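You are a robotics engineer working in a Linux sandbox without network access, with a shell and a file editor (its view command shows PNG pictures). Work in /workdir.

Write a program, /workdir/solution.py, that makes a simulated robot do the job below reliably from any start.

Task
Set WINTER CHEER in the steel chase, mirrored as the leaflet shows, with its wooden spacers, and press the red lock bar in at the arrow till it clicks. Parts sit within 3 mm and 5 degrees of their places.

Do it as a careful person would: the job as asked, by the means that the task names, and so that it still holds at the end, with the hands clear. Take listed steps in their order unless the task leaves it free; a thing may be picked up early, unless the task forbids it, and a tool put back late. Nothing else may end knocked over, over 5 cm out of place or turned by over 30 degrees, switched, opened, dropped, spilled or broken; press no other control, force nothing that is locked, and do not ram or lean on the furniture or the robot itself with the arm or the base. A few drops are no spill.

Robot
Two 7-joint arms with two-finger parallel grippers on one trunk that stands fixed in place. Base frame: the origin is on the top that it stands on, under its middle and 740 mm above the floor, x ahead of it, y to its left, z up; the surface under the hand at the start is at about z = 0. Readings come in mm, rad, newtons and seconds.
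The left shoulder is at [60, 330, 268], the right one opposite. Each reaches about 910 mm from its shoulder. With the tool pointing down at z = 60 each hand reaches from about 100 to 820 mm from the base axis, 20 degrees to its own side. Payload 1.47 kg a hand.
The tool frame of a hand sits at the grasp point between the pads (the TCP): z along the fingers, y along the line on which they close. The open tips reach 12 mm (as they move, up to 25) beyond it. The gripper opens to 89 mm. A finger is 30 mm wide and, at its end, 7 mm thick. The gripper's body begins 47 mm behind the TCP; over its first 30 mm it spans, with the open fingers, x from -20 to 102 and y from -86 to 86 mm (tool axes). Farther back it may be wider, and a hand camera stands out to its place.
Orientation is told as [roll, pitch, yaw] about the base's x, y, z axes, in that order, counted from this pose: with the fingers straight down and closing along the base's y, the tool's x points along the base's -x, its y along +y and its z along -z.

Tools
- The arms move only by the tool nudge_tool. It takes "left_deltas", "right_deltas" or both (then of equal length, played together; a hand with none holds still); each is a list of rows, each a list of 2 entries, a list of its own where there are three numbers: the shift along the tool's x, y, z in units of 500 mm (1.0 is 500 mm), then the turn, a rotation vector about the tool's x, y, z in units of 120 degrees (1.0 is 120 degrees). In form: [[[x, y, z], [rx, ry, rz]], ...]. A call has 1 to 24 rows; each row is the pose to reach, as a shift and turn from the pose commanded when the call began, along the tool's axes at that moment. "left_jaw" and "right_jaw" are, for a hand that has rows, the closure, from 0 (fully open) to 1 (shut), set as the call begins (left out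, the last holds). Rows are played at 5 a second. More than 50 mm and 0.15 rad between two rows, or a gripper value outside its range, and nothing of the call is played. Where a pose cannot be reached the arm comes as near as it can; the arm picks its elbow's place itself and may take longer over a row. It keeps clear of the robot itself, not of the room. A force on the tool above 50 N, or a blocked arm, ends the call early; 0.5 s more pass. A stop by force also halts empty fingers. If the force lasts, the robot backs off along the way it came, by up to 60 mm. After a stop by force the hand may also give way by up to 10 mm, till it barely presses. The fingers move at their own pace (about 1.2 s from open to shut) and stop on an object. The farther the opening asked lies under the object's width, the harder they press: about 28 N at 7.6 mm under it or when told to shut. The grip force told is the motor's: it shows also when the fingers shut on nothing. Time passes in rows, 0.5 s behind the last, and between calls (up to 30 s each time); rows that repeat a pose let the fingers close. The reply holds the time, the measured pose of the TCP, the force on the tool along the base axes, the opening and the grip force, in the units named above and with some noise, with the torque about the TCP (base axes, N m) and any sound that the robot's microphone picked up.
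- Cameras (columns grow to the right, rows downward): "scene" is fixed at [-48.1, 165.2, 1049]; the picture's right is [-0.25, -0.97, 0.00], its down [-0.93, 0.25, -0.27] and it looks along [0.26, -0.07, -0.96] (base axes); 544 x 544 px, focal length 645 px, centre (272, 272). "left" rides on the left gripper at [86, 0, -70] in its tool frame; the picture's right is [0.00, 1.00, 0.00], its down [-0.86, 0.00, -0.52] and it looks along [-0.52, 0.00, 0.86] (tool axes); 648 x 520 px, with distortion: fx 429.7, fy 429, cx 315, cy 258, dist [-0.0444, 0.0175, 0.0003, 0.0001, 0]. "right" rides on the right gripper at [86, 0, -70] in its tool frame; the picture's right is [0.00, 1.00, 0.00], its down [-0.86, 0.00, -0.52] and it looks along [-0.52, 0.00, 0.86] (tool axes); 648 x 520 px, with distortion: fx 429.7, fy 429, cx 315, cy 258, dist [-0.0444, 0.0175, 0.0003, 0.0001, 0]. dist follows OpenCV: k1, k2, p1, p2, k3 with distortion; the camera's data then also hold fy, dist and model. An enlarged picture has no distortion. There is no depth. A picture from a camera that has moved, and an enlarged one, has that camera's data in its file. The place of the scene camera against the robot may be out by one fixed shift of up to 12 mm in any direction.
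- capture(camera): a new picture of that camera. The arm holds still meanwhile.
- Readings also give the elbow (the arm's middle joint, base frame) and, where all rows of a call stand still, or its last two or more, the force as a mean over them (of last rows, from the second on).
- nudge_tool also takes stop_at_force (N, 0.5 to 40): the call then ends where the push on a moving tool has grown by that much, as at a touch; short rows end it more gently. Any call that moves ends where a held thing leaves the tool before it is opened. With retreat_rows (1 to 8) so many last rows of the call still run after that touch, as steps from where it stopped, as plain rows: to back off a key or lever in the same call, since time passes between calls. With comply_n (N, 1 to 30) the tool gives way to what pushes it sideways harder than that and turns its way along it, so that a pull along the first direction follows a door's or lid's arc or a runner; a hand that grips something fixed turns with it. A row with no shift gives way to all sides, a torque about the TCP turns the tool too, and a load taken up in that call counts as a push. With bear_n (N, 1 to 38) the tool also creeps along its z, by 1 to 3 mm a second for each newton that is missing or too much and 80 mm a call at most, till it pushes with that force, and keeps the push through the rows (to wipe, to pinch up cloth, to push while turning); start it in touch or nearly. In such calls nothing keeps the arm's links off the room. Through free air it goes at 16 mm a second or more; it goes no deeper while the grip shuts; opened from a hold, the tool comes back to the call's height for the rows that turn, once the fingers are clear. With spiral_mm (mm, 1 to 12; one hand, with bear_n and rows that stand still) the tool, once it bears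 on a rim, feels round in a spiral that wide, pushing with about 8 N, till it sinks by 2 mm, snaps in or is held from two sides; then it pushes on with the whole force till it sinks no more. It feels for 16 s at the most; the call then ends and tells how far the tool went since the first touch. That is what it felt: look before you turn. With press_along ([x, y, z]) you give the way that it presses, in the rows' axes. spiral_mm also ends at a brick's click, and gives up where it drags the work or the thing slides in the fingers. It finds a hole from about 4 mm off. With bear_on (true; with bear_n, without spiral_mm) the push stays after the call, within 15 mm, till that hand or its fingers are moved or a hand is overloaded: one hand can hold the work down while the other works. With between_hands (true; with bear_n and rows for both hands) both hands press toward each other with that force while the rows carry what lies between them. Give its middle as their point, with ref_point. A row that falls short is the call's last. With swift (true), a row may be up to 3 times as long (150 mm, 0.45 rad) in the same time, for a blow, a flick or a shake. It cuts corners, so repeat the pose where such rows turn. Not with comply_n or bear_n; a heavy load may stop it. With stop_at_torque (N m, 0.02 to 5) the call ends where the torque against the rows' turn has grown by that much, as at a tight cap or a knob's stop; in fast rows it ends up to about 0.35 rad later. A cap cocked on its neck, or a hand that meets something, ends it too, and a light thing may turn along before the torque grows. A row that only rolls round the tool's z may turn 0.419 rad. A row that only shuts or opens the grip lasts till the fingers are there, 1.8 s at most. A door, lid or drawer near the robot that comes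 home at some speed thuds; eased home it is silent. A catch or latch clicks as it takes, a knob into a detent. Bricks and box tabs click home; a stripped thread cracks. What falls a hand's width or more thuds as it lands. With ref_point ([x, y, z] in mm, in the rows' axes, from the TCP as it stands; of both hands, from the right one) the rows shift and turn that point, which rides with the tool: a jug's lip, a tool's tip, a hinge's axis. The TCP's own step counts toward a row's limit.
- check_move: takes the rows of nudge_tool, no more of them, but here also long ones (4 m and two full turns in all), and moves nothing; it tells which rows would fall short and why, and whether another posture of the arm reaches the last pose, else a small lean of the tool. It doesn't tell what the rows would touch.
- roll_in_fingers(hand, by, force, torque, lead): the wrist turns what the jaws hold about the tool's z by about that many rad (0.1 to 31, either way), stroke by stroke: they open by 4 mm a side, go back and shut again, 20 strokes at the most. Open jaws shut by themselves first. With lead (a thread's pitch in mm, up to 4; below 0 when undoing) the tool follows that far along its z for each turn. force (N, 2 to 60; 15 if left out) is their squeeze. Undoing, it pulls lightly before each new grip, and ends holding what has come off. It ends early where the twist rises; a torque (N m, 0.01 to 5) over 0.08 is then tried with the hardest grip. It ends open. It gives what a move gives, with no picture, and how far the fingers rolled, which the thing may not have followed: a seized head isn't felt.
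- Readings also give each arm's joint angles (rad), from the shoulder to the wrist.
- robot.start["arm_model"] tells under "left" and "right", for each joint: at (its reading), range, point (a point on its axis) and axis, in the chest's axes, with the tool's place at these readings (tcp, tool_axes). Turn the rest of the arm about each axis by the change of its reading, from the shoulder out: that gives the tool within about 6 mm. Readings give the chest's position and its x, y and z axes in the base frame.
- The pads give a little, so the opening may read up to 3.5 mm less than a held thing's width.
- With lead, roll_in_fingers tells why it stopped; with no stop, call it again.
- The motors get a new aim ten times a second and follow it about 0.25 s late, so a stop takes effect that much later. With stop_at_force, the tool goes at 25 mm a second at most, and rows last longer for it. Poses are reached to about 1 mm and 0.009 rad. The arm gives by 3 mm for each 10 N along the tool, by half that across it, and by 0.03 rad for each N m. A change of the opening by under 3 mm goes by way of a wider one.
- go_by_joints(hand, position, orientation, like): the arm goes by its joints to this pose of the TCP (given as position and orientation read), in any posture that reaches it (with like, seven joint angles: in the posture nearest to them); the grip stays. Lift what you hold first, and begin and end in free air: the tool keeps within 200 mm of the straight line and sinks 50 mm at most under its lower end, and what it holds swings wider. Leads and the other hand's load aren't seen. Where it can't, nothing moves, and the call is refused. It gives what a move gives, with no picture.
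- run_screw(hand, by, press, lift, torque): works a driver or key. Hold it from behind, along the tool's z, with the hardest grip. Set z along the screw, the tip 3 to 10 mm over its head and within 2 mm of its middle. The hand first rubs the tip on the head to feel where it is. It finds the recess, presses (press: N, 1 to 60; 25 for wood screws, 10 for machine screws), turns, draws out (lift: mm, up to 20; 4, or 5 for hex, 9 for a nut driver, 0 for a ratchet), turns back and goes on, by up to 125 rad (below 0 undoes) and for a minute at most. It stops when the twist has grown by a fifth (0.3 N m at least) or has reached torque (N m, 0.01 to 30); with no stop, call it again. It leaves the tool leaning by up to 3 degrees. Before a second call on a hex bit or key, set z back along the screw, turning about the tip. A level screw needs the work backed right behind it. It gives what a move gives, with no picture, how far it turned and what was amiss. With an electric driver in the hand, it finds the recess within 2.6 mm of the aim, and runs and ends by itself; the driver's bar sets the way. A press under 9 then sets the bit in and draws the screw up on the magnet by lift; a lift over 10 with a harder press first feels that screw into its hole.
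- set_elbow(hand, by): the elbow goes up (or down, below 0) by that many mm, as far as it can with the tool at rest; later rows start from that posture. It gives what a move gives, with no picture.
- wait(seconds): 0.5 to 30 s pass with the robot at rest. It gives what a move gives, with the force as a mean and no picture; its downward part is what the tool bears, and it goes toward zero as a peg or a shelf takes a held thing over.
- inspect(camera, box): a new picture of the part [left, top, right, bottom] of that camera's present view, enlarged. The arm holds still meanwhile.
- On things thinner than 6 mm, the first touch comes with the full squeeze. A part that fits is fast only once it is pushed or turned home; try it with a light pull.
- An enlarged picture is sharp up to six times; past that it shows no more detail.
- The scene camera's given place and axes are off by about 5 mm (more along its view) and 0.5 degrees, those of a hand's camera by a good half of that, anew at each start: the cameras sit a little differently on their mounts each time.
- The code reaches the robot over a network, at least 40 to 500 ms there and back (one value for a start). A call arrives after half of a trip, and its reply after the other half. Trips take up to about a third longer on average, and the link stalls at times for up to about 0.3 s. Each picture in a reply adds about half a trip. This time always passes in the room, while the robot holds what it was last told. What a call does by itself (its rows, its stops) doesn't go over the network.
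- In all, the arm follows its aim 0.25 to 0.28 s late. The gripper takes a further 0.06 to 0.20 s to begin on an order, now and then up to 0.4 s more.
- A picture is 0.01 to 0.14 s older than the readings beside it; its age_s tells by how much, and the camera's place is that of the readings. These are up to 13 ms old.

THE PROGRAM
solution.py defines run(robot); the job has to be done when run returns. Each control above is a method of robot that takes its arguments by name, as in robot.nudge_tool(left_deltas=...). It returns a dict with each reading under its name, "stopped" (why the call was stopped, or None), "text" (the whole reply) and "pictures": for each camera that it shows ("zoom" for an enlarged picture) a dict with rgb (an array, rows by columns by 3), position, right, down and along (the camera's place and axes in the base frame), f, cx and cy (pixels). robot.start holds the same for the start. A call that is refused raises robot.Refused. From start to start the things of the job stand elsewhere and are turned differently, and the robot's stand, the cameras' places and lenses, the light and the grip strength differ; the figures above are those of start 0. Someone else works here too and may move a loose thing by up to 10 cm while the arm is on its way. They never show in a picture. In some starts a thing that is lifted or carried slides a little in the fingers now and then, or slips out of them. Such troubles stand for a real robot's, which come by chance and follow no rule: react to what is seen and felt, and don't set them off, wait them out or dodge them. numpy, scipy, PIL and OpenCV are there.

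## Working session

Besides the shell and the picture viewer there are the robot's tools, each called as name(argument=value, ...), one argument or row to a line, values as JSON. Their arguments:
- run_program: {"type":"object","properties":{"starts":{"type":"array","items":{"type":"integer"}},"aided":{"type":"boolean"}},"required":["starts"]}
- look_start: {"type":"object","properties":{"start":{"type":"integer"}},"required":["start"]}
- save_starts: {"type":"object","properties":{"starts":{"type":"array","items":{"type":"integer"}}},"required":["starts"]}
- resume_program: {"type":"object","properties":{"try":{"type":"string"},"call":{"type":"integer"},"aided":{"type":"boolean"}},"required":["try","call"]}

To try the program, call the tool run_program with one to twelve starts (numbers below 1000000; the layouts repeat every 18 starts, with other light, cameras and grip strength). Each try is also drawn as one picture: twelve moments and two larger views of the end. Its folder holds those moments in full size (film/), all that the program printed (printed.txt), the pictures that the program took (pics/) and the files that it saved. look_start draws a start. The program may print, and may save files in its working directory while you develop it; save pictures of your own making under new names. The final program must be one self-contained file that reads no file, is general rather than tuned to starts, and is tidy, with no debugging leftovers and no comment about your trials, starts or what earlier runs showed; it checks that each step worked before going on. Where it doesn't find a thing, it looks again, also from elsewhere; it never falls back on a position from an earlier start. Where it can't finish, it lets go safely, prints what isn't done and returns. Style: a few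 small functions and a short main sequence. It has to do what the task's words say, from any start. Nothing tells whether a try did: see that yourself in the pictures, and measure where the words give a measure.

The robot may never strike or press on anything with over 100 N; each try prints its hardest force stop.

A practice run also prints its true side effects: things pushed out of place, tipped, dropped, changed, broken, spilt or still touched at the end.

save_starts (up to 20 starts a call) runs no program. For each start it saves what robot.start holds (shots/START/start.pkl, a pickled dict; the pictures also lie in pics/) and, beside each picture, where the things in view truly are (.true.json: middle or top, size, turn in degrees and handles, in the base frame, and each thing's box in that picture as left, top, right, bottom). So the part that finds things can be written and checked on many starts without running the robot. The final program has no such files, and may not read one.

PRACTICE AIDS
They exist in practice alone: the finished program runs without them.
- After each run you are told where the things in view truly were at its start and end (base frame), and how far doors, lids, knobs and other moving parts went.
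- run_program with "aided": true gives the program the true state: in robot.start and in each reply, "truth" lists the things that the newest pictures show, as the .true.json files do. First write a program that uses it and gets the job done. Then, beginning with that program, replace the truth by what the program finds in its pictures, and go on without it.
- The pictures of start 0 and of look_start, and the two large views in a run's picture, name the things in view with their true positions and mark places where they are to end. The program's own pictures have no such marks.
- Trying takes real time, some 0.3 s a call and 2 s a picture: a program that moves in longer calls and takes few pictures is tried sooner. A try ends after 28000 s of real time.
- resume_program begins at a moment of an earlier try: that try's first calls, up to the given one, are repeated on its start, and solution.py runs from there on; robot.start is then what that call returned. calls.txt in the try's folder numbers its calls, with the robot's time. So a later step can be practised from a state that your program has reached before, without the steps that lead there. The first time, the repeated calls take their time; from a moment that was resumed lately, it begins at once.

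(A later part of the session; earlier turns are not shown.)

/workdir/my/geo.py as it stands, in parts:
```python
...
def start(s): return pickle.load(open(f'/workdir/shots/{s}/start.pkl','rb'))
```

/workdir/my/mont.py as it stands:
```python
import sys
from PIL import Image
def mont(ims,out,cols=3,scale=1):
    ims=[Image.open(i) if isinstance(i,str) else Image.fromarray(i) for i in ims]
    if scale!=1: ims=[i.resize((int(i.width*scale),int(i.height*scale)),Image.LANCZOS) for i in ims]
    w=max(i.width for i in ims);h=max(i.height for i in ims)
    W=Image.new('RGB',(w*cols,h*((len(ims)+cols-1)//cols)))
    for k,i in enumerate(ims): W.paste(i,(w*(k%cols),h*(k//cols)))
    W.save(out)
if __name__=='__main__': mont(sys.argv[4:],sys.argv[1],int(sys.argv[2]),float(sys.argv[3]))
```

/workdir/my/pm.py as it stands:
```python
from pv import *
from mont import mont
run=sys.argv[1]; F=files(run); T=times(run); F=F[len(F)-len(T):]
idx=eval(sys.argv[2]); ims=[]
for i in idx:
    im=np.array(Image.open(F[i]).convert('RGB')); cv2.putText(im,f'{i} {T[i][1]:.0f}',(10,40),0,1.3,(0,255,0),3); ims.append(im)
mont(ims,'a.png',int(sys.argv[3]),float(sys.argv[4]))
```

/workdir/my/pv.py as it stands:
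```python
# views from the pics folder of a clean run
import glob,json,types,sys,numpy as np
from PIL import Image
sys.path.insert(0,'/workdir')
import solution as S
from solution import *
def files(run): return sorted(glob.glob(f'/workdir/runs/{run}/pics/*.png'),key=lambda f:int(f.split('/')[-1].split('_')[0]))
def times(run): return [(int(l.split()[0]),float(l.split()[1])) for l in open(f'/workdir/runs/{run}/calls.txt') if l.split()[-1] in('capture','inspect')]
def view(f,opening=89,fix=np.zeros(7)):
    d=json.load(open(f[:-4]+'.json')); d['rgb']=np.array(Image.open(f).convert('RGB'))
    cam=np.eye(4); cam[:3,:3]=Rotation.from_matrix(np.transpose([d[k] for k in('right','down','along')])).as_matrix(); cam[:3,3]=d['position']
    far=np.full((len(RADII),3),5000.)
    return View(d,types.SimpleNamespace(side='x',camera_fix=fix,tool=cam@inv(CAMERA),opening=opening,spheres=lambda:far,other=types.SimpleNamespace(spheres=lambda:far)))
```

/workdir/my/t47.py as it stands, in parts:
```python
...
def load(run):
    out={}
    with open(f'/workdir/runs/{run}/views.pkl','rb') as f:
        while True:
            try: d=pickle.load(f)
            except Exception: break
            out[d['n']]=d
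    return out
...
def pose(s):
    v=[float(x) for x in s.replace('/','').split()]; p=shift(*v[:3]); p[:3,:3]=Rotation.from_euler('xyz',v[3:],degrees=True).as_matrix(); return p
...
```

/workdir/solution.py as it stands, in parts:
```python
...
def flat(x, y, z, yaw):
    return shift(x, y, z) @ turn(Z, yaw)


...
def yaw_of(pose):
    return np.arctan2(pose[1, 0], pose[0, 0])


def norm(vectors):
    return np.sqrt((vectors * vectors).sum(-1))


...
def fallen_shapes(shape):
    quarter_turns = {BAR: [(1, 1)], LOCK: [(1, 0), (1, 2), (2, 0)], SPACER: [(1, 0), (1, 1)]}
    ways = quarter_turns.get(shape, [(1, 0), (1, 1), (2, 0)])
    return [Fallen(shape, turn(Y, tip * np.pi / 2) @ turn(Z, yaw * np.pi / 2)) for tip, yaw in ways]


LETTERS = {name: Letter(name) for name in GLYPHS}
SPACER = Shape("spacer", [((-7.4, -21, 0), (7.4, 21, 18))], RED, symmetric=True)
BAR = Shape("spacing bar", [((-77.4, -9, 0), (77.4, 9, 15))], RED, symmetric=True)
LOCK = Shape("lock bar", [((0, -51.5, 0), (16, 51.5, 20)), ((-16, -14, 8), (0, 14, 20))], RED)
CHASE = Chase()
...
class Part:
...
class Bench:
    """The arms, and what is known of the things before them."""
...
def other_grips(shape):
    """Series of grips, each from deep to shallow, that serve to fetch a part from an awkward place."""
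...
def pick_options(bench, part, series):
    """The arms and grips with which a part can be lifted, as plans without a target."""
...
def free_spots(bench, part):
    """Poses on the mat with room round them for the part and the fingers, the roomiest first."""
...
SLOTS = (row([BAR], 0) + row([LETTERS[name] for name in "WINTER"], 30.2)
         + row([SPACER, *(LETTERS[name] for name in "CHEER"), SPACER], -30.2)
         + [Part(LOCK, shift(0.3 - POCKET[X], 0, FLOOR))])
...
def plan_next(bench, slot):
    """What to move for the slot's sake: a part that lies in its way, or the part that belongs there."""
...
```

```bash
cd /workdir/my; awk '{printf "%s:%d%s ", $1,$2,substr($4,1,1)}' ../runs/045_start217/calls.txt | cut -c700-6000; echo; python3 - <<'E'
from pv import *
T=times('045_start217'); print([(i,c) for i,(c,t) in enumerate(T) if t>150])
E
```

```text
:187i 95:189g 96:191g 97:193g 98:195g 99:196n 100:196i 101:198g 102:199n 103:199i 104:201g 105:203g 106:204n 107:204i 108:206g 109:207n 110:207i 111:212g 112:213n 113:213i 114:214g 115:215n 116:215i 117:218g 118:220n 119:220c 120:222n 121:225g 122:225c 123:227n 124:228c 125:229n 126:231n 127:233n 128:235n 129:235c 130:236n 131:239g 132:241n 133:242n 134:245g 135:247n 136:247c 137:250g 138:251n 139:251c 140:254g 141:256g 142:257g 143:259g 144:260n 145:260c 146:262g 147:263n 148:263c 149:266g 150:267n 151:267c 152:271g 153:272n 154:272c 155:276n 156:278g 157:280g 158:282g 159:285g 160:285c 161:287n 162:287c 163:289n 164:291n 165:293n 166:294n 167:294c 168:296n 169:298g 170:298c 171:302n 172:302c 173:304n 174:305n 175:307n 176:308n 177:310n 178:312g 179:314n 180:314c 181:315i 182:320g 183:322g 184:323g 185:325g 186:326n 187:326c 188:328g 189:329n 190:329c 191:331g 192:332n 193:332c 194:334g 195:337g 196:339g 197:341g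 198:341n 199:342c 200:346g 201:347n 202:347c 203:351g 204:351n 205:352c 206:356g 207:357g 208:360g 209:360n 210:361c 211:363g 212:364n 213:364c 214:366g 215:367n 216:367c 217:369g 218:372g 219:374g 220:376g 221:377n 222:377c 223:381g 224:382n 225:382c 226:386g 227:387n 228:387c 229:391g 230:394g 231:395g 232:396g 233:398n 234:398c 235:400g 236:401n 237:401c 238:404g 239:405n 240:405c 241:407g 242:409g 243:411g 244:413g 245:414n 246:414c 247:418g 248:419n 249:419c 250:423g 251:424n 252:424c 253:427g 254:429g 255:431g 256:433g 257:434n 258:434c 259:436g 260:437n 261:437c 262:440g 263:441n 264:441c 265:444g 266:446g 267:447g 268:449g 269:450n 270:451c 271:455g 272:455n 273:456c 274:459g 275:460n 276:460c 277:463g 278:465g 279:467g 280:469g 281:470n 282:470c 283:472g 284:473n 285:473c 286:476g 287:477n 288:477c 289:479g 290:481g 291:484g 292:486g 293:487n 294:487c 295:491g 296:492n 297:492c 298:495g 299:496n 300:496c 301:500g 302:502g 303:504g 304:506g 305:507n 306:507c 307:509g 308:510n 309:510c 310:513g 311:514n 312:514c 313:516g 314:518g 315:520g 316:522g 317:523n 318:523c 319:527g 320:528n 321:528c 322:531g 323:532n 324:532c 325:535g 326:537g 327:539g 328:541g 329:542n 330:542c 331:544g 332:545n 333:545c 334:548g 335:549n 336:549c 337:551g 338:553g 339:555g 340:558g 341:559n 342:559c 343:563g 344:564n 345:564c 346:568g 347:569n 348:569c 349:572g 350:575g 351:576g 352:578g 353:579n 354:579c 355:581g 356:582n 357:582c 358:585g 359:586n 360:586c 361:589g 362:591g 363:593g 364:595g 365:596n 366:596c 367:600g 368:601n 369:601c 370:605g 371:606n 372:606c 373:610g 374:613g 375:615g 376:616g 377:618n 378:618c 379:620g 380:621n 381:621c 382:624g 383:625n 384:625c 385:627g 386:628g 387:630g 388:633g 389:634n 390:634c 391:638g 392:639n 393:639c 394:643g 395:644n 396:644c 397:647g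 398:650g 399:652g 400:653g 401:654n 402:654c 403:656g 404:657n 405:657c 406:660g 407:661n 408:661c 409:663g 410:665g 411:667g 412:669g 413:670n 414:670c 415:674g 416:675n 417:675c 418:678g 419:679n 420:679c 421:684g 422:685g 423:686g 424:687n 425:688c 426:689g 427:690n 428:691c 429:693g 430:694n 431:694c 432:696g 433:698g 434:700g 435:702g 436:703n 437:703c 438:707g 439:707n 440:708c 441:712g 442:713n 443:713c 444:717g 445:719g 446:721g 447:722n 448:723c 449:725g 450:725n 451:726c 452:728g 453:729n 454:729c 455:731g 456:733g 457:735g 458:738g 459:738n 460:739c 461:743g 462:744n 463:744c 464:748g 465:749n 466:749c 467:752g 468:755g 469:756g 470:758g 471:759n 472:759c 473:761g 474:762n 475:762c 476:765g 477:765n 478:766c 479:768g 480:769g 481:771g 482:773g 483:774n 484:774c 485:778g 486:779n 487:779c 488:782g 489:783n 490:783c 491:787g 492:790g 493:792g 494:793n 495:794c 496:796g 497:796n 498:797c 499:799g 500:800n 501:800c 502:802g 503:804g 504:806g 505:808g 506:809n 507:809c 508:812g 509:813n 510:813c 511:817g 512:819g 

[(34, 66), (35, 69), (36, 72), (37, 75), (38, 79), (39, 82), (40, 85), (41, 88), (42, 91), (43, 94), (44, 100), (45, 103), (46, 107), (47, 110), (48, 113), (49, 116), (50, 119), (51, 122), (52, 124), (53, 129), (54, 136), (55, 139), (56, 145), (57, 148), (58, 151), (59, 154), (60, 160), (61, 162), (62, 167), (63, 170), (64, 172), (65, 180), (66, 181), (67, 187), (68, 190), (69, 193), (70, 199), (71, 202), (72, 205), (73, 210), (74, 213), (75, 216), (76, 222), (77, 225), (78, 228), (79, 234), (80, 237), (81, 240), (82, 246), (83, 249), (84, 252), (85, 258), (86, 261), (87, 264), (88, 270), (89, 273), (90, 276), (91, 282), (92, 285), (93, 288), (94, 294), (95, 297), (96, 300), (97, 306), (98, 309), (99, 312), (100, 318), (101, 321), (102, 324), (103, 330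), (104, 333), (105, 336), (106, 342), (107, 345), (108, 348), (109, 354), (110, 357), (111, 360), (112, 366), (113, 369), (114, 372), (115, 378), (116, 381), (117, 384), (118, 390), (119, 393), (120, 396), (121, 402), (122, 405), (123, 408), (124, 414), (125, 417), (126, 420), (127, 425), (128, 428), (129, 431), (130, 437), (131, 440), (132, 443), (133, 448), (134, 451), (135, 454), (136, 460), (137, 463), (138, 466), (139, 472), (140, 475), (141, 478), (142, 484), (143, 487), (144, 490), (145, 495), (146, 498), (147, 501), (148, 507), (149, 510)]
```

View /workdir/runs/045_start217/film.png

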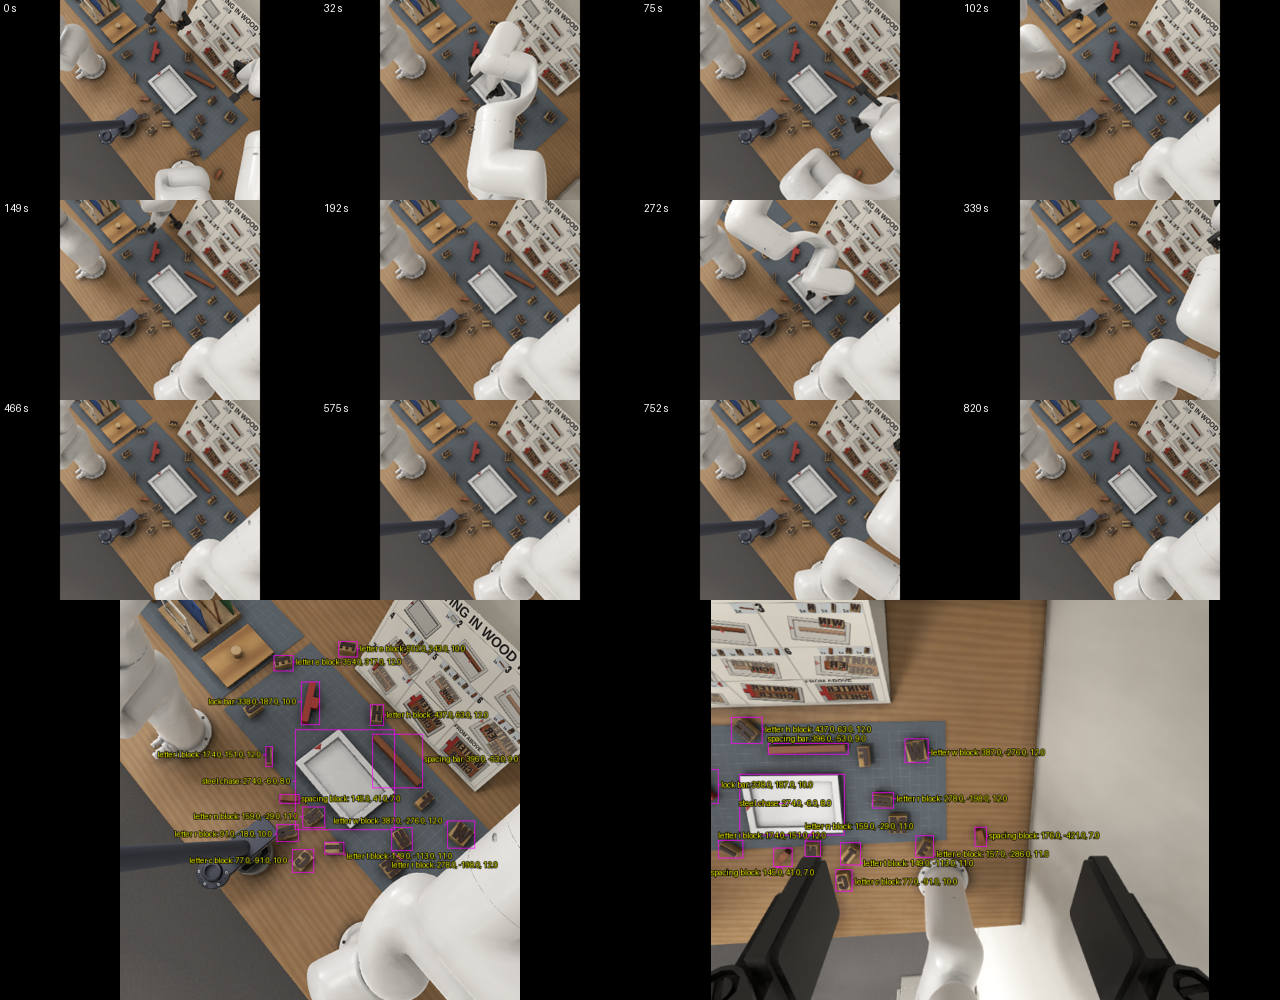

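```bash
cd /workdir/my; python3 pm.py 045_start217 "[53,54,55,60,62,63,64,65,67,68,69,70]" 4 0.6; cat > t54.py <<'E'
import pickle,sys,numpy as np,types,time
sys.path.insert(0,'/workdir')
from solution import *
import solution as S
def mkbench(run,start=None):
    room,parts,fix=pickle.load(open(f'/workdir/runs/{run}/bench.pkl','rb'))
    st=pickle.load(open('/workdir/shots/1/start.pkl','rb'))
    b=Bench(types.SimpleNamespace(start=st)); vars(b.room).update(room)
    sh={s.name:s for s in (*LETTERS.values(),SPACER,BAR,LOCK,CHASE)}
    b.loose=[Part(sh[n],p) for n,p in parts]
    return b
if __name__=='__main__':
    b=mkbench('044_start199')
    print([(p.shape.name,p.pose[:2,3].round().tolist()) for p in b.loose], b.room.mat[:2,3], np.degrees(yaw_of(b.room.mat)))
    b.loose=[p for p in b.loose if p.shape is not BAR]
    for p in b.loose:
        if norm(p.pose[:2,3]-(399,288))<10: p.pose=flat(354,317,0,np.radians(66))
    F=fallen_shapes(BAR)[0]; print(F.size)
    bar=Part(F,flat(396,-53,0,0)); b.loose.append(bar)
    opts=list(pick_options(b,bar,other_grips(F))); print(len(opts))
    sp=free_spots(b,bar); print([(s[:2,3].round().tolist(),round(np.degrees(yaw_of(s)))) for s in sp])
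    try:
        plan,d=plan_next(b,SLOTS[0]); print(plan.target.round(1))
    except Trouble as e: print(e)
E
python3 t54.py
```

```text
[('spacing bar', [400.0, -57.0]), ('W', [384.0, -275.0]), ('H', [433.0, 62.0]), ('F', [375.0, -166.0]), ('spacer', [149.0, 42.0]), ('M', [224.0, -226.0]), ('N', [163.0, -28.0]), ('T', [153.0, -112.0]), ('C', [82.0, -89.0]), ('R', [95.0, -17.0]), ('I', [178.0, 151.0]), ('spacer', [176.0, -418.0]), ('lock bar', [341.0, 187.0]), ('E', [502.0, 244.0]), ('E', [400.0, 288.0]), ('U', [226.0, 269.0]), ('chase', [277.0, -9.0]), ('R', [277.0, -194.0]), ('E', [158.0, -282.0])] [306.  -7.] 9.54166404439055e-15
[ 15.  154.8  18. ]
48
[([394.0, -51.0], 0), ([394.0, -51.0], -180), ([416.0, 191.0], 0), ([416.0, 191.0], -180), ([416.0, 235.0], -180), ([416.0, 213.0], -180), ([416.0, 213.0], 0), ([416.0, 235.0], 0)]
[[  1.  -0.   0. 394.]
 [  0.   1.   0. -51.]
 [  0.   0.   1.   0.]
 [  0.   0.   0.   1.]]
```

View /workdir/my/a.png

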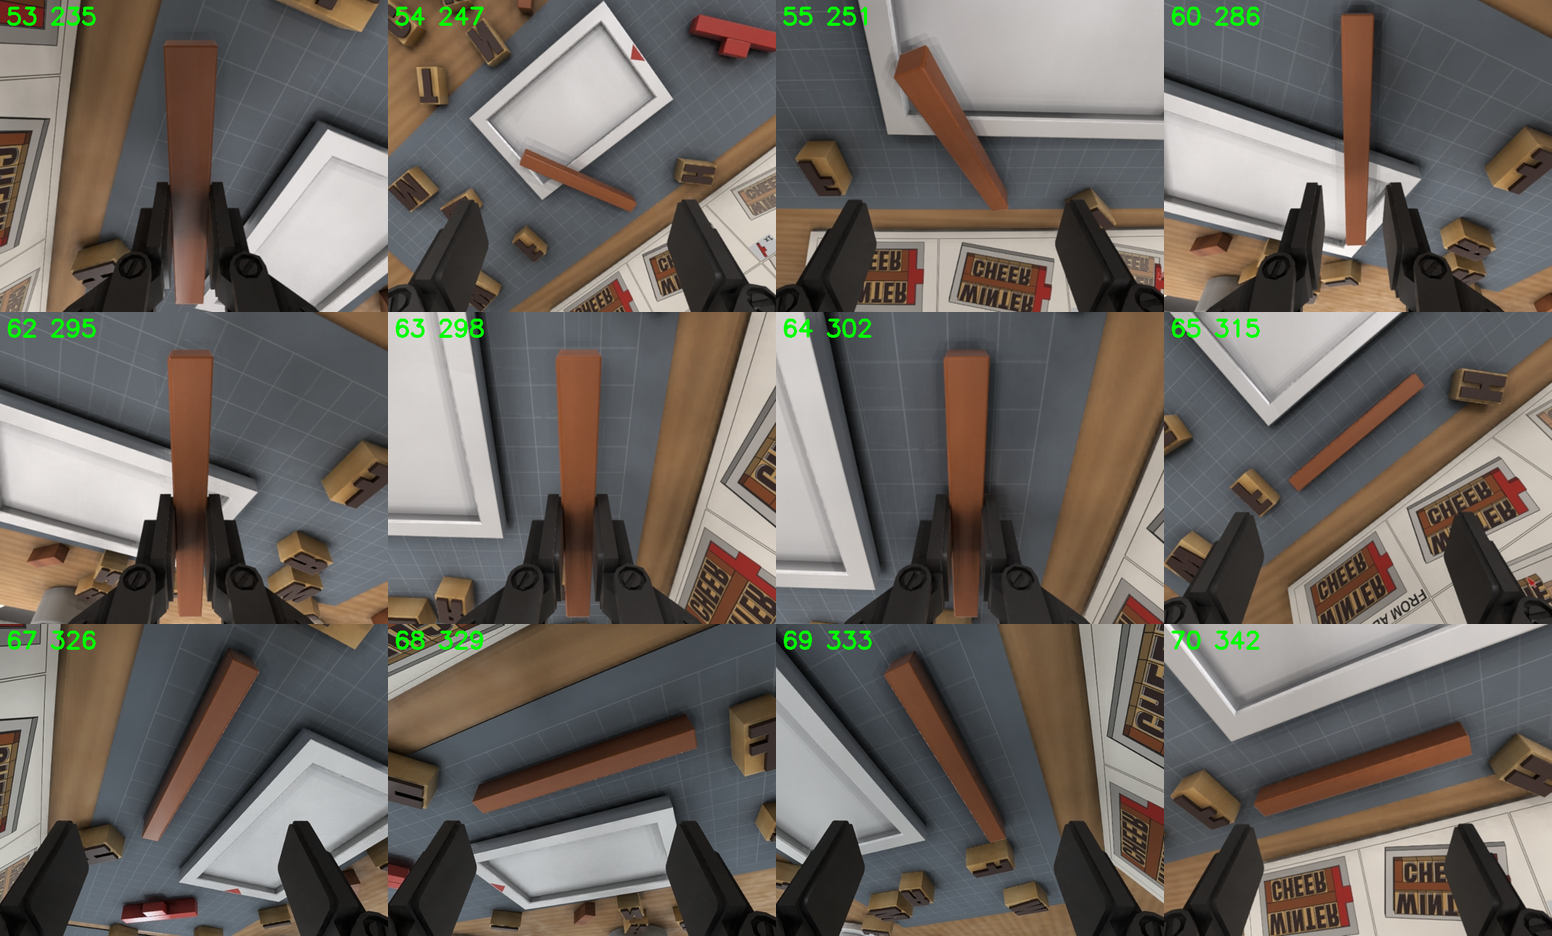

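```bash
cd /workdir; ls; ls src; wc -l src/*.py; cat src/f_plan.py
```

```text
my
pics
runs
shots
solution.py
src
src_v1
src_v2
src_v3
start0
a_head.py
b_shapes.py
build.sh
c_arm.py
d_view.py
e_find.py
f_plan.py
g_hand.py
h_job.py
mk.sh
mkc.sh
strip.sh
x_chaos.py
x_find.py
x_n.py
x_plane.py
x_press.py
x_probe.py
x_refuse.py
x_shapes.py
x_show.py
x_survey.py
z_debug.py
   103 src/a_head.py
   186 src/b_shapes.py
   282 src/c_arm.py
   230 src/d_view.py
   388 src/e_find.py
   194 src/f_plan.py
   145 src/g_hand.py
   364 src/h_job.py
    27 src/x_chaos.py
     7 src/x_find.py
    16 src/x_n.py
    12 src/x_plane.py
    13 src/x_press.py
    14 src/x_probe.py
    33 src/x_refuse.py
    34 src/x_shapes.py
     2 src/x_show.py
    33 src/x_survey.py
    28 src/z_debug.py
  2111 total
# ---------------------------------------------------------------- choosing grips and places

RISE = 42  # how far above its place a part is carried
GRIP_TRIES = 2  # with one arm at one tool pose
FINGER_HALF = 15
OVER_BAR = 16.2  # finger tips this high above the chase's floor clear the spacing bar


@dataclass
class Grip:
    pose: np.ndarray  # of the tool, in the part's frame
    width: float
    cost: float


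@dataclass
class Plan:
    cost: float
    part: Part
    arm: Arm
    grip: Grip
    opening: float  # of the fingers as they come down
    joints: np.ndarray  # the posture above the part
    target: np.ndarray = None
    hold: np.ndarray = None  # the part's pose in the tool's frame, once it is held


def grip_at(x, y, height, yaw, width, lean=0.0):
    """The grip that has the finger tips at this place on a part."""
    pose = flat(x, y, height, yaw) @ turn(Y, lean) @ DOWN @ shift(z=-tip_depth(width))
    return Grip(pose, width, 2 * abs(lean) + np.hypot(x, y) / 15 + max(height - 13, 0))


def setting_grips(shape):
    """Series of grips, each from deep to shallow, that keep the fingers clear of the chase and of what is in it."""
    if isinstance(shape, Fallen):
        return []
    if shape is LOCK:
        x, heights, width = -FINGER_HALF - 1.5, [10], 28
    elif shape is BAR:
        x, heights, width = 0, [5, 10], shape.size[Y]
    else:
        x, width = min(shape.size[X] / 2 - FINGER_HALF - 2.2, 0), LETTER_LENGTH
        heights = [12.2] if shape is SPACER else [14.8 if shape is LETTERS["I"] else 13.3, OVER_BAR]
    return [[grip_at(x, 0, height, yaw, width) for height in heights] for yaw in (0, np.pi)]


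@functools.cache
def other_grips(shape):
    """Series of grips, each from deep to shallow, that serve to fetch a part from an awkward place."""
    series = []
    for (low, high), quarter, side, lean in itertools.product(shape.boxes, range(4), (0, -1, 1), (0, -0.35, 0.35, 0.7)):
        size, (along, across) = high - low, (Y, X) if quarter % 2 else (X, Y)
        x, y, _ = (low + high) / 2 + side * max(size[along] / 3, 9) * np.eye(3)[along]
        deep = low[Z] + max(size[Z] / 2 - 1, 2.5 + FINGER_HALF * np.sin(abs(lean)))
        series.append([])
        for height in np.r_[deep, np.arange(high[Z] - 3.2, deep, -1.5)[::-1]] if size[across] < 50 else ():
            grip = grip_at(x, y, height, quarter * np.pi / 2, size[across], lean)
            pad = grid(range(-14, 15, 2), [0], tip_depth(grip.width) - np.arange(0.5, 24))
            area = 2 * (box_distance(apply(grip.pose, pad), low, high) < 0).sum()
            if area > 40 and shape.distance(apply(grip.pose, finger_points(grip.width, grip.width + 16))).min() > 0.7:
                series[-1].append(replace(grip, cost=2 * abs(lean) + np.hypot(x, y) / 15 + 150 / area))
    return list(filter(None, series))


def levelled(grip, part):
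    """The grip turned about its lower finger tip, so that the fingers close more nearly level on a tilted part."""
    _, slope, steepness = (part.pose @ grip.pose)[Z, :3]
    angle = np.clip(np.arctan2(slope, -steepness), -0.3, 0.3)
    tip = shift(0, -np.sign(slope) * grip.width / 2, tip_depth(grip.width))
    return Grip(grip.pose @ tip @ turn(X, angle) @ inv(tip), grip.width, grip.cost + 3 * abs(angle))


@functools.cache
def finger_points(width, opening, gap=2):
    """Points, in the tool's frame, that fill the room the fingers take as they open from a gap beside a width."""
    levels = [(0, 7), (8, 13), (16, 13), (30, 16), (46, 26), (75, 60 - opening / 6)]
    along, tip = np.linspace(-FINGER_HALF, FINGER_HALF, 11), tip_depth(width)
    finger = np.concatenate([grid(along, np.linspace(width / 2 + gap, opening / 2 + thickness, 6), [tip - up])
                             for up, thickness in levels])
    return np.r_[finger, finger * (1, -1, 1)]


def free_opening(bench, part, tool, width, margin=0.7):
    """The widest opening round a grip on a part at which the fingers neither touch nor pinch other things, or None."""
    others = [other for other in bench.beside(part) if other.distance(tool[:3, 3]) < 110]
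    for opening in width + np.array([16, 12, 9, 6, 4]):
        points = apply(tool, finger_points(width, opening))
        swept = np.r_[points, apply(tool, finger_points(width, opening, gap=-2))]
        gaps = [other.distance(points if other.shape is CHASE else swept).min() for other in others]
        if min([*gaps, (points[:, Z] - bench.room.ground(points)).min()]) > margin:
            return opening
    return None


def reach(arm, tool, opening, like=None):
    """Cost and posture above a tool pose, from which the arm can go down to it; or None."""
    return arm.best_posture([shift(z=RISE) @ tool, tool], opening, like)


def view_is_free(tool, part):
    """Whether the camera of a hand that comes down to this pose sees the part past the mast."""
    eyes = [(shift(z=height) @ tool @ CAMERA)[:3, 3] for height in (RISE, RISE / 2)]
    blocked = [box_crossed(eye, part.corners, *MAST_PLATE) | hidden(eye, part.corners, MAST, MAST_RADII)
               for eye in eyes]
    return np.mean(blocked, 1).max() < 0.2


def roomy_grips(bench, part, series):
    """From each series, the deepest grip for which the fingers have room, with their opening."""
    sloping = [grips for grips in series if abs((part.pose @ grips[0].pose)[Z, Y]) > 0.1]
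    for grips in series + [[levelled(grip, part) for grip in grips] for grips in sloping]:
        for grip in grips:
            if opening := free_opening(bench, part, part.pose @ grip.pose, grip.width):
                yield grip, opening
                break


def pick_options(bench, part, series):
    """The arms and grips with which a part can be lifted, as plans without a target."""
    for grip, opening in roomy_grips(bench, part, series):
        tool = part.pose @ grip.pose
        for arm in bench.arms if view_is_free(tool, part) else ():
            failures = sum(arm is other and norm(untwist(inv(tool) @ pose) * (1, 1, 1, 40, 40, 40)) < 8
                           for other, pose in bench.failed)
            if failures < GRIP_TRIES and (found := reach(arm, tool, opening)):
                cost = found[0] + grip.cost + 6 / (opening - grip.width) + 3 * failures
                yield Plan(cost, part, arm, grip, opening, found[1])


def with_target(plan, target):
    """The plan that goes on to put the part at the target, or None if the arm cannot."""
    found = reach(plan.arm, target @ plan.grip.pose, plan.grip.width + 8)
    return found and replace(plan, cost=plan.cost + found[0], target=target)


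def rolled(plan, roll):
    """The plan that lets the part go just above the origin, rolled by an angle; or None if the fingers forbid it."""
    tipped, grip = turn(Y, -roll), plan.grip
    foot = apply(tipped, plan.part.shape.corners)[:, Z].min()
    fingers = apply(tipped @ grip.pose, finger_points(grip.width, grip.width + 8))[:, Z].min()
    fall, lean = max(foot - fingers + 1.5, 0), norm((tipped @ grip.pose)[:2, Z])
    if fall > 6 or lean > 0.83:
        return None
    return replace(plan, cost=plan.cost + fall + 3 * lean, target=shift(z=fall - foot) @ tipped)


def with_spots(bench, plans, spots):
    """Yield the best of some plans for one spot after another, rolling a fallen part over where that can be done."""
    for roll in dict.fromkeys([plans[0].part.shape.roll, 0]):
        ways = sorted(filter(None, (rolled(plan, roll) for plan in plans)), key=lambda way: way.cost)[:16]
        for spot in spots:
            roomy = [way for way in ways if way.grip.width + 16 ==
                     free_opening(bench, way.part, spot @ way.target @ way.grip.pose, way.grip.width)]
            if plan := cheapest(with_target(way, spot @ way.target) for way in roomy):
                yield plan


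def cheapest(plans):
    return min(filter(None, plans), key=lambda plan: plan.cost, default=None)


def free_spots(bench, part):
    """Poses on the mat with room round them for the part and the fingers, the roomiest first."""
    outline = grid(*[np.linspace(-r, r, 3 + int(r / 6)) for r in part.shape.size[:2] / 2], [9])
    poses = np.array([bench.room.mat @ flat(x, y, 0, yaw) for x, y, yaw in
                      grid(range(-110, 111, 22), range(-286, 287, 22), np.arange(4) * np.pi / 2)])
    points = apply(poses, outline)
    room = np.min([other.distance(points).min(1) for other in bench.beside(part) + bench.taken_spots], 0)
    room[bench.room.ground(points).min(1) < 0] = 0
    order = np.argsort(norm(poses[:, :2, 3] - (300, 0)) / 15 - np.minimum(room, 45) + RANDOM.uniform(0, 3, len(room)))
    return poses[order[room[order] > 24]]


def plan_direct(bench, parts, target):
    """The best way to bring one of the parts to the target in one go, or None."""
    return cheapest(with_target(plan, target) for part in parts
                    for plan in pick_options(bench, part, setting_grips(part.shape)))


def plan_aside(bench, parts, target):
    """A way to bring one of the parts to a free spot from which it can go on to the target."""
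    for part in parts:
        options = list(pick_options(bench, part, other_grips(part.shape)))
        onward = [(arm, grip) for arm in bench.arms for grip, *_ in setting_grips(part.shape.upright)
                  if reach(arm, target @ grip.pose, grip.width + 8)]
        spots = (spot for spot in free_spots(bench, part)
                 if any(reach(arm, spot @ grip.pose, FULL_OPENING) for arm, grip in onward))
        if options and (plan := next(with_spots(bench, options, list(itertools.islice(spots, 25))), None)):
            return plan
    bench.forget(parts[0])
    raise Trouble(f"the {parts[0].shape.name} cannot be gripped where it lies")
```

```bash
cd /workdir; cat src/g_hand.py
```

```text
# ---------------------------------------------------------------- picking up and putting down

TOUCH = 6  # newtons that end a careful move


def confirm(bench, view, part):
    """Measure a loose part anew; it is forgotten if it is no longer there."""
    others = bench.beside(part)
    found = level_out(bench, view, read_part(view, relocate(view, part, others)), others)
    if found.shape.symmetric and found.pose[:3, X] @ part.pose[:3, X] < 0:
        found.pose = found.pose @ turn(Z, np.pi)
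    log('confirm', pp(found), versus(None, found))  #DEBUG
    if found.score < SURE - 0.05:
        bench.forget(part)
        raise Trouble(f"the {part.shape.name} is not where it was seen")
    same = found.shape is part.shape and found.pose[:3, X] @ part.pose[:3, X] > 0.9
    part.shape, part.pose = found.shape, found.pose
    bench.note(part)
    if not same:
        raise Trouble(f"the {part.shape.name} was taken for something else")


def is_held(plan):
    return -4 < plan.arm.opening - plan.grip.width < 4.5 and plan.arm.squeeze > 8


def find_in_hand(plan):
    """Measure how the part sits in the fingers. Gives the view."""
    arm, part = plan.arm, plan.part
    view = arm.picture()
    found = relocate(view, Part(part.shape, view.tool @ plan.hold))
    log('in hand', pp(found), 'change', ps(inv(view.tool @ plan.hold) @ found.pose))  #DEBUG
    if not is_held(plan) or found.score < 0.6:
        raise Trouble(f"the {part.shape.name} is not seen in the fingers")
    part.pose, plan.hold = found.pose, inv(view.tool) @ found.pose
    arm.load = apply(plan.hold, part.shape.corners)
    return view


def pick_up(bench, plan):
    """Look at a part from close by, grip it and lift it."""
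    arm, part, grip = plan.arm, plan.part, plan.grip
    arm.set_opening(plan.opening)
    arm.travel(plan.joints)
    view = arm.picture()
    scan(bench, arm, view)
    confirm(bench, view, part)
    if not arm.move(part.pose @ grip.pose @ shift(z=-18), stop_at_force=TOUCH):
        raise Trouble("the hand does not get to the part")
    confirm(bench, arm.picture(), part)
    tool = part.pose @ grip.pose
    opening = free_opening(bench, part, tool, grip.width, margin=0)
    above = opening and arm.move(tool @ shift(z=-15), opening=opening, rest=2)
    if not (above and arm.move(tool, row_length=3, stop_at_force=TOUCH)):
        raise Trouble("there is no room for the fingers")
    arm.set_opening(max(grip.width - 10, 0))
    if not is_held(plan):
        raise Trouble(f"the fingers missed the {part.shape.name}")
    bench.loose.remove(part)
    plan.hold = inv(arm.tool) @ part.pose
    arm.move(shift(z=RISE) @ tool, row_length=10)
    find_in_hand(plan)
    arm.rise()


def carry(plan, target):
    """Bring the held part above a target. Gives a view from there."""
    found = reach(plan.arm, target @ inv(plan.hold), plan.grip.width + 8, like=plan.arm.joints)
    if not found:
        raise Trouble("the arm cannot reach the place")
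    plan.arm.travel(found[1])
    return find_in_hand(plan)


def ease_to(plan, pose):
    """Move the held part slowly to a pose, stopping at a touch. Tells whether it got there."""
    arrived = plan.arm.move(pose @ inv(plan.hold), row_length=3, stop_at_force=TOUCH)
    if "blocked" in str(plan.arm.reply["stopped"]):
        raise Trouble(f"the {plan.arm.side} arm is blocked")
    return arrived


def let_go(plan):
    arm = plan.arm
    arm.set_opening(max(arm.opening, plan.grip.width + 7))
    arm.load, plan.hold = np.zeros((0, 3)), None
    arm.move(arm.commanded @ shift(z=-20), row_length=7)
    arm.rise()


def tip_over(plan):
    """Stroke the bar that stands on edge between the fingers onto its broad side."""
    plan.arm.set_opening(plan.grip.width + 16)
    for across, up in ((6.5, 1), (7.5, 9), (12, 1.5)):
        plan.arm.move(shift(z=up) @ plan.arm.commanded @ shift(y=across), row_length=3, stop_at_force=TOUCH)


def put_down(bench, plan):
    """Stand the held part on a free spot."""
    part = plan.part
    scan(bench, plan.arm, carry(plan, plan.target), held=[part])
    if any(other.distance(apply(plan.target, part.shape.corners)).min() < 15 for other in bench.loose):
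        raise Trouble("the spot is no longer free")
    ease_to(plan, shift(z=0.3) @ plan.target)
    find_in_hand(plan)
    if part.pose[Z, 3] > plan.target[Z, 3] + 4:
        bench.taken_spots.append(Part(part.shape, plan.target))
        raise Trouble("the spot is not free")
    if part.shape in fallen_shapes(BAR):
        tip_over(plan)
    let_go(plan)
    bench.note(part)
    if isinstance(part.shape, Fallen):
        bench.forget(part)


def put_away(bench, plan):
    """Rid the hand of its part on a free spot, level or else as it has slid. Tells whether that worked."""
    for attempt in range(6):
        if not is_held(plan):
            break
        spots = free_spots(bench, plan.part)[3 * attempt:120]
        level = replace(plan, grip=replace(plan.grip, pose=inv(plan.hold)))
        if way := next(itertools.chain(with_spots(bench, [level], spots), with_spots(bench, [plan], spots)), None):
            plan.target = way.target @ way.grip.pose @ plan.hold
            plan.target[Z, 3] -= apply(plan.target, plan.part.shape.corners)[:, Z].min(initial=0)
            with contextlib.suppress(Trouble):
                plan.arm.rise()
                put_down(bench, plan)
                return True
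    return False


def recover(bench, plan):
    """After a mishap, leave the hand empty and above the table."""
    arm = plan.arm
    if plan.hold is None:
        let_go(plan)
    elif not put_away(bench, plan):
        if is_held(plan):
            arm.move(shift(z=-arm.lowest(arm.joints)) @ arm.tool, row_length=3, stop_at_force=TOUCH)
        bench.lose(Part(plan.part.shape, shift(*(arm.tool @ plan.hold)[:2, 3])))
        let_go(plan)
```

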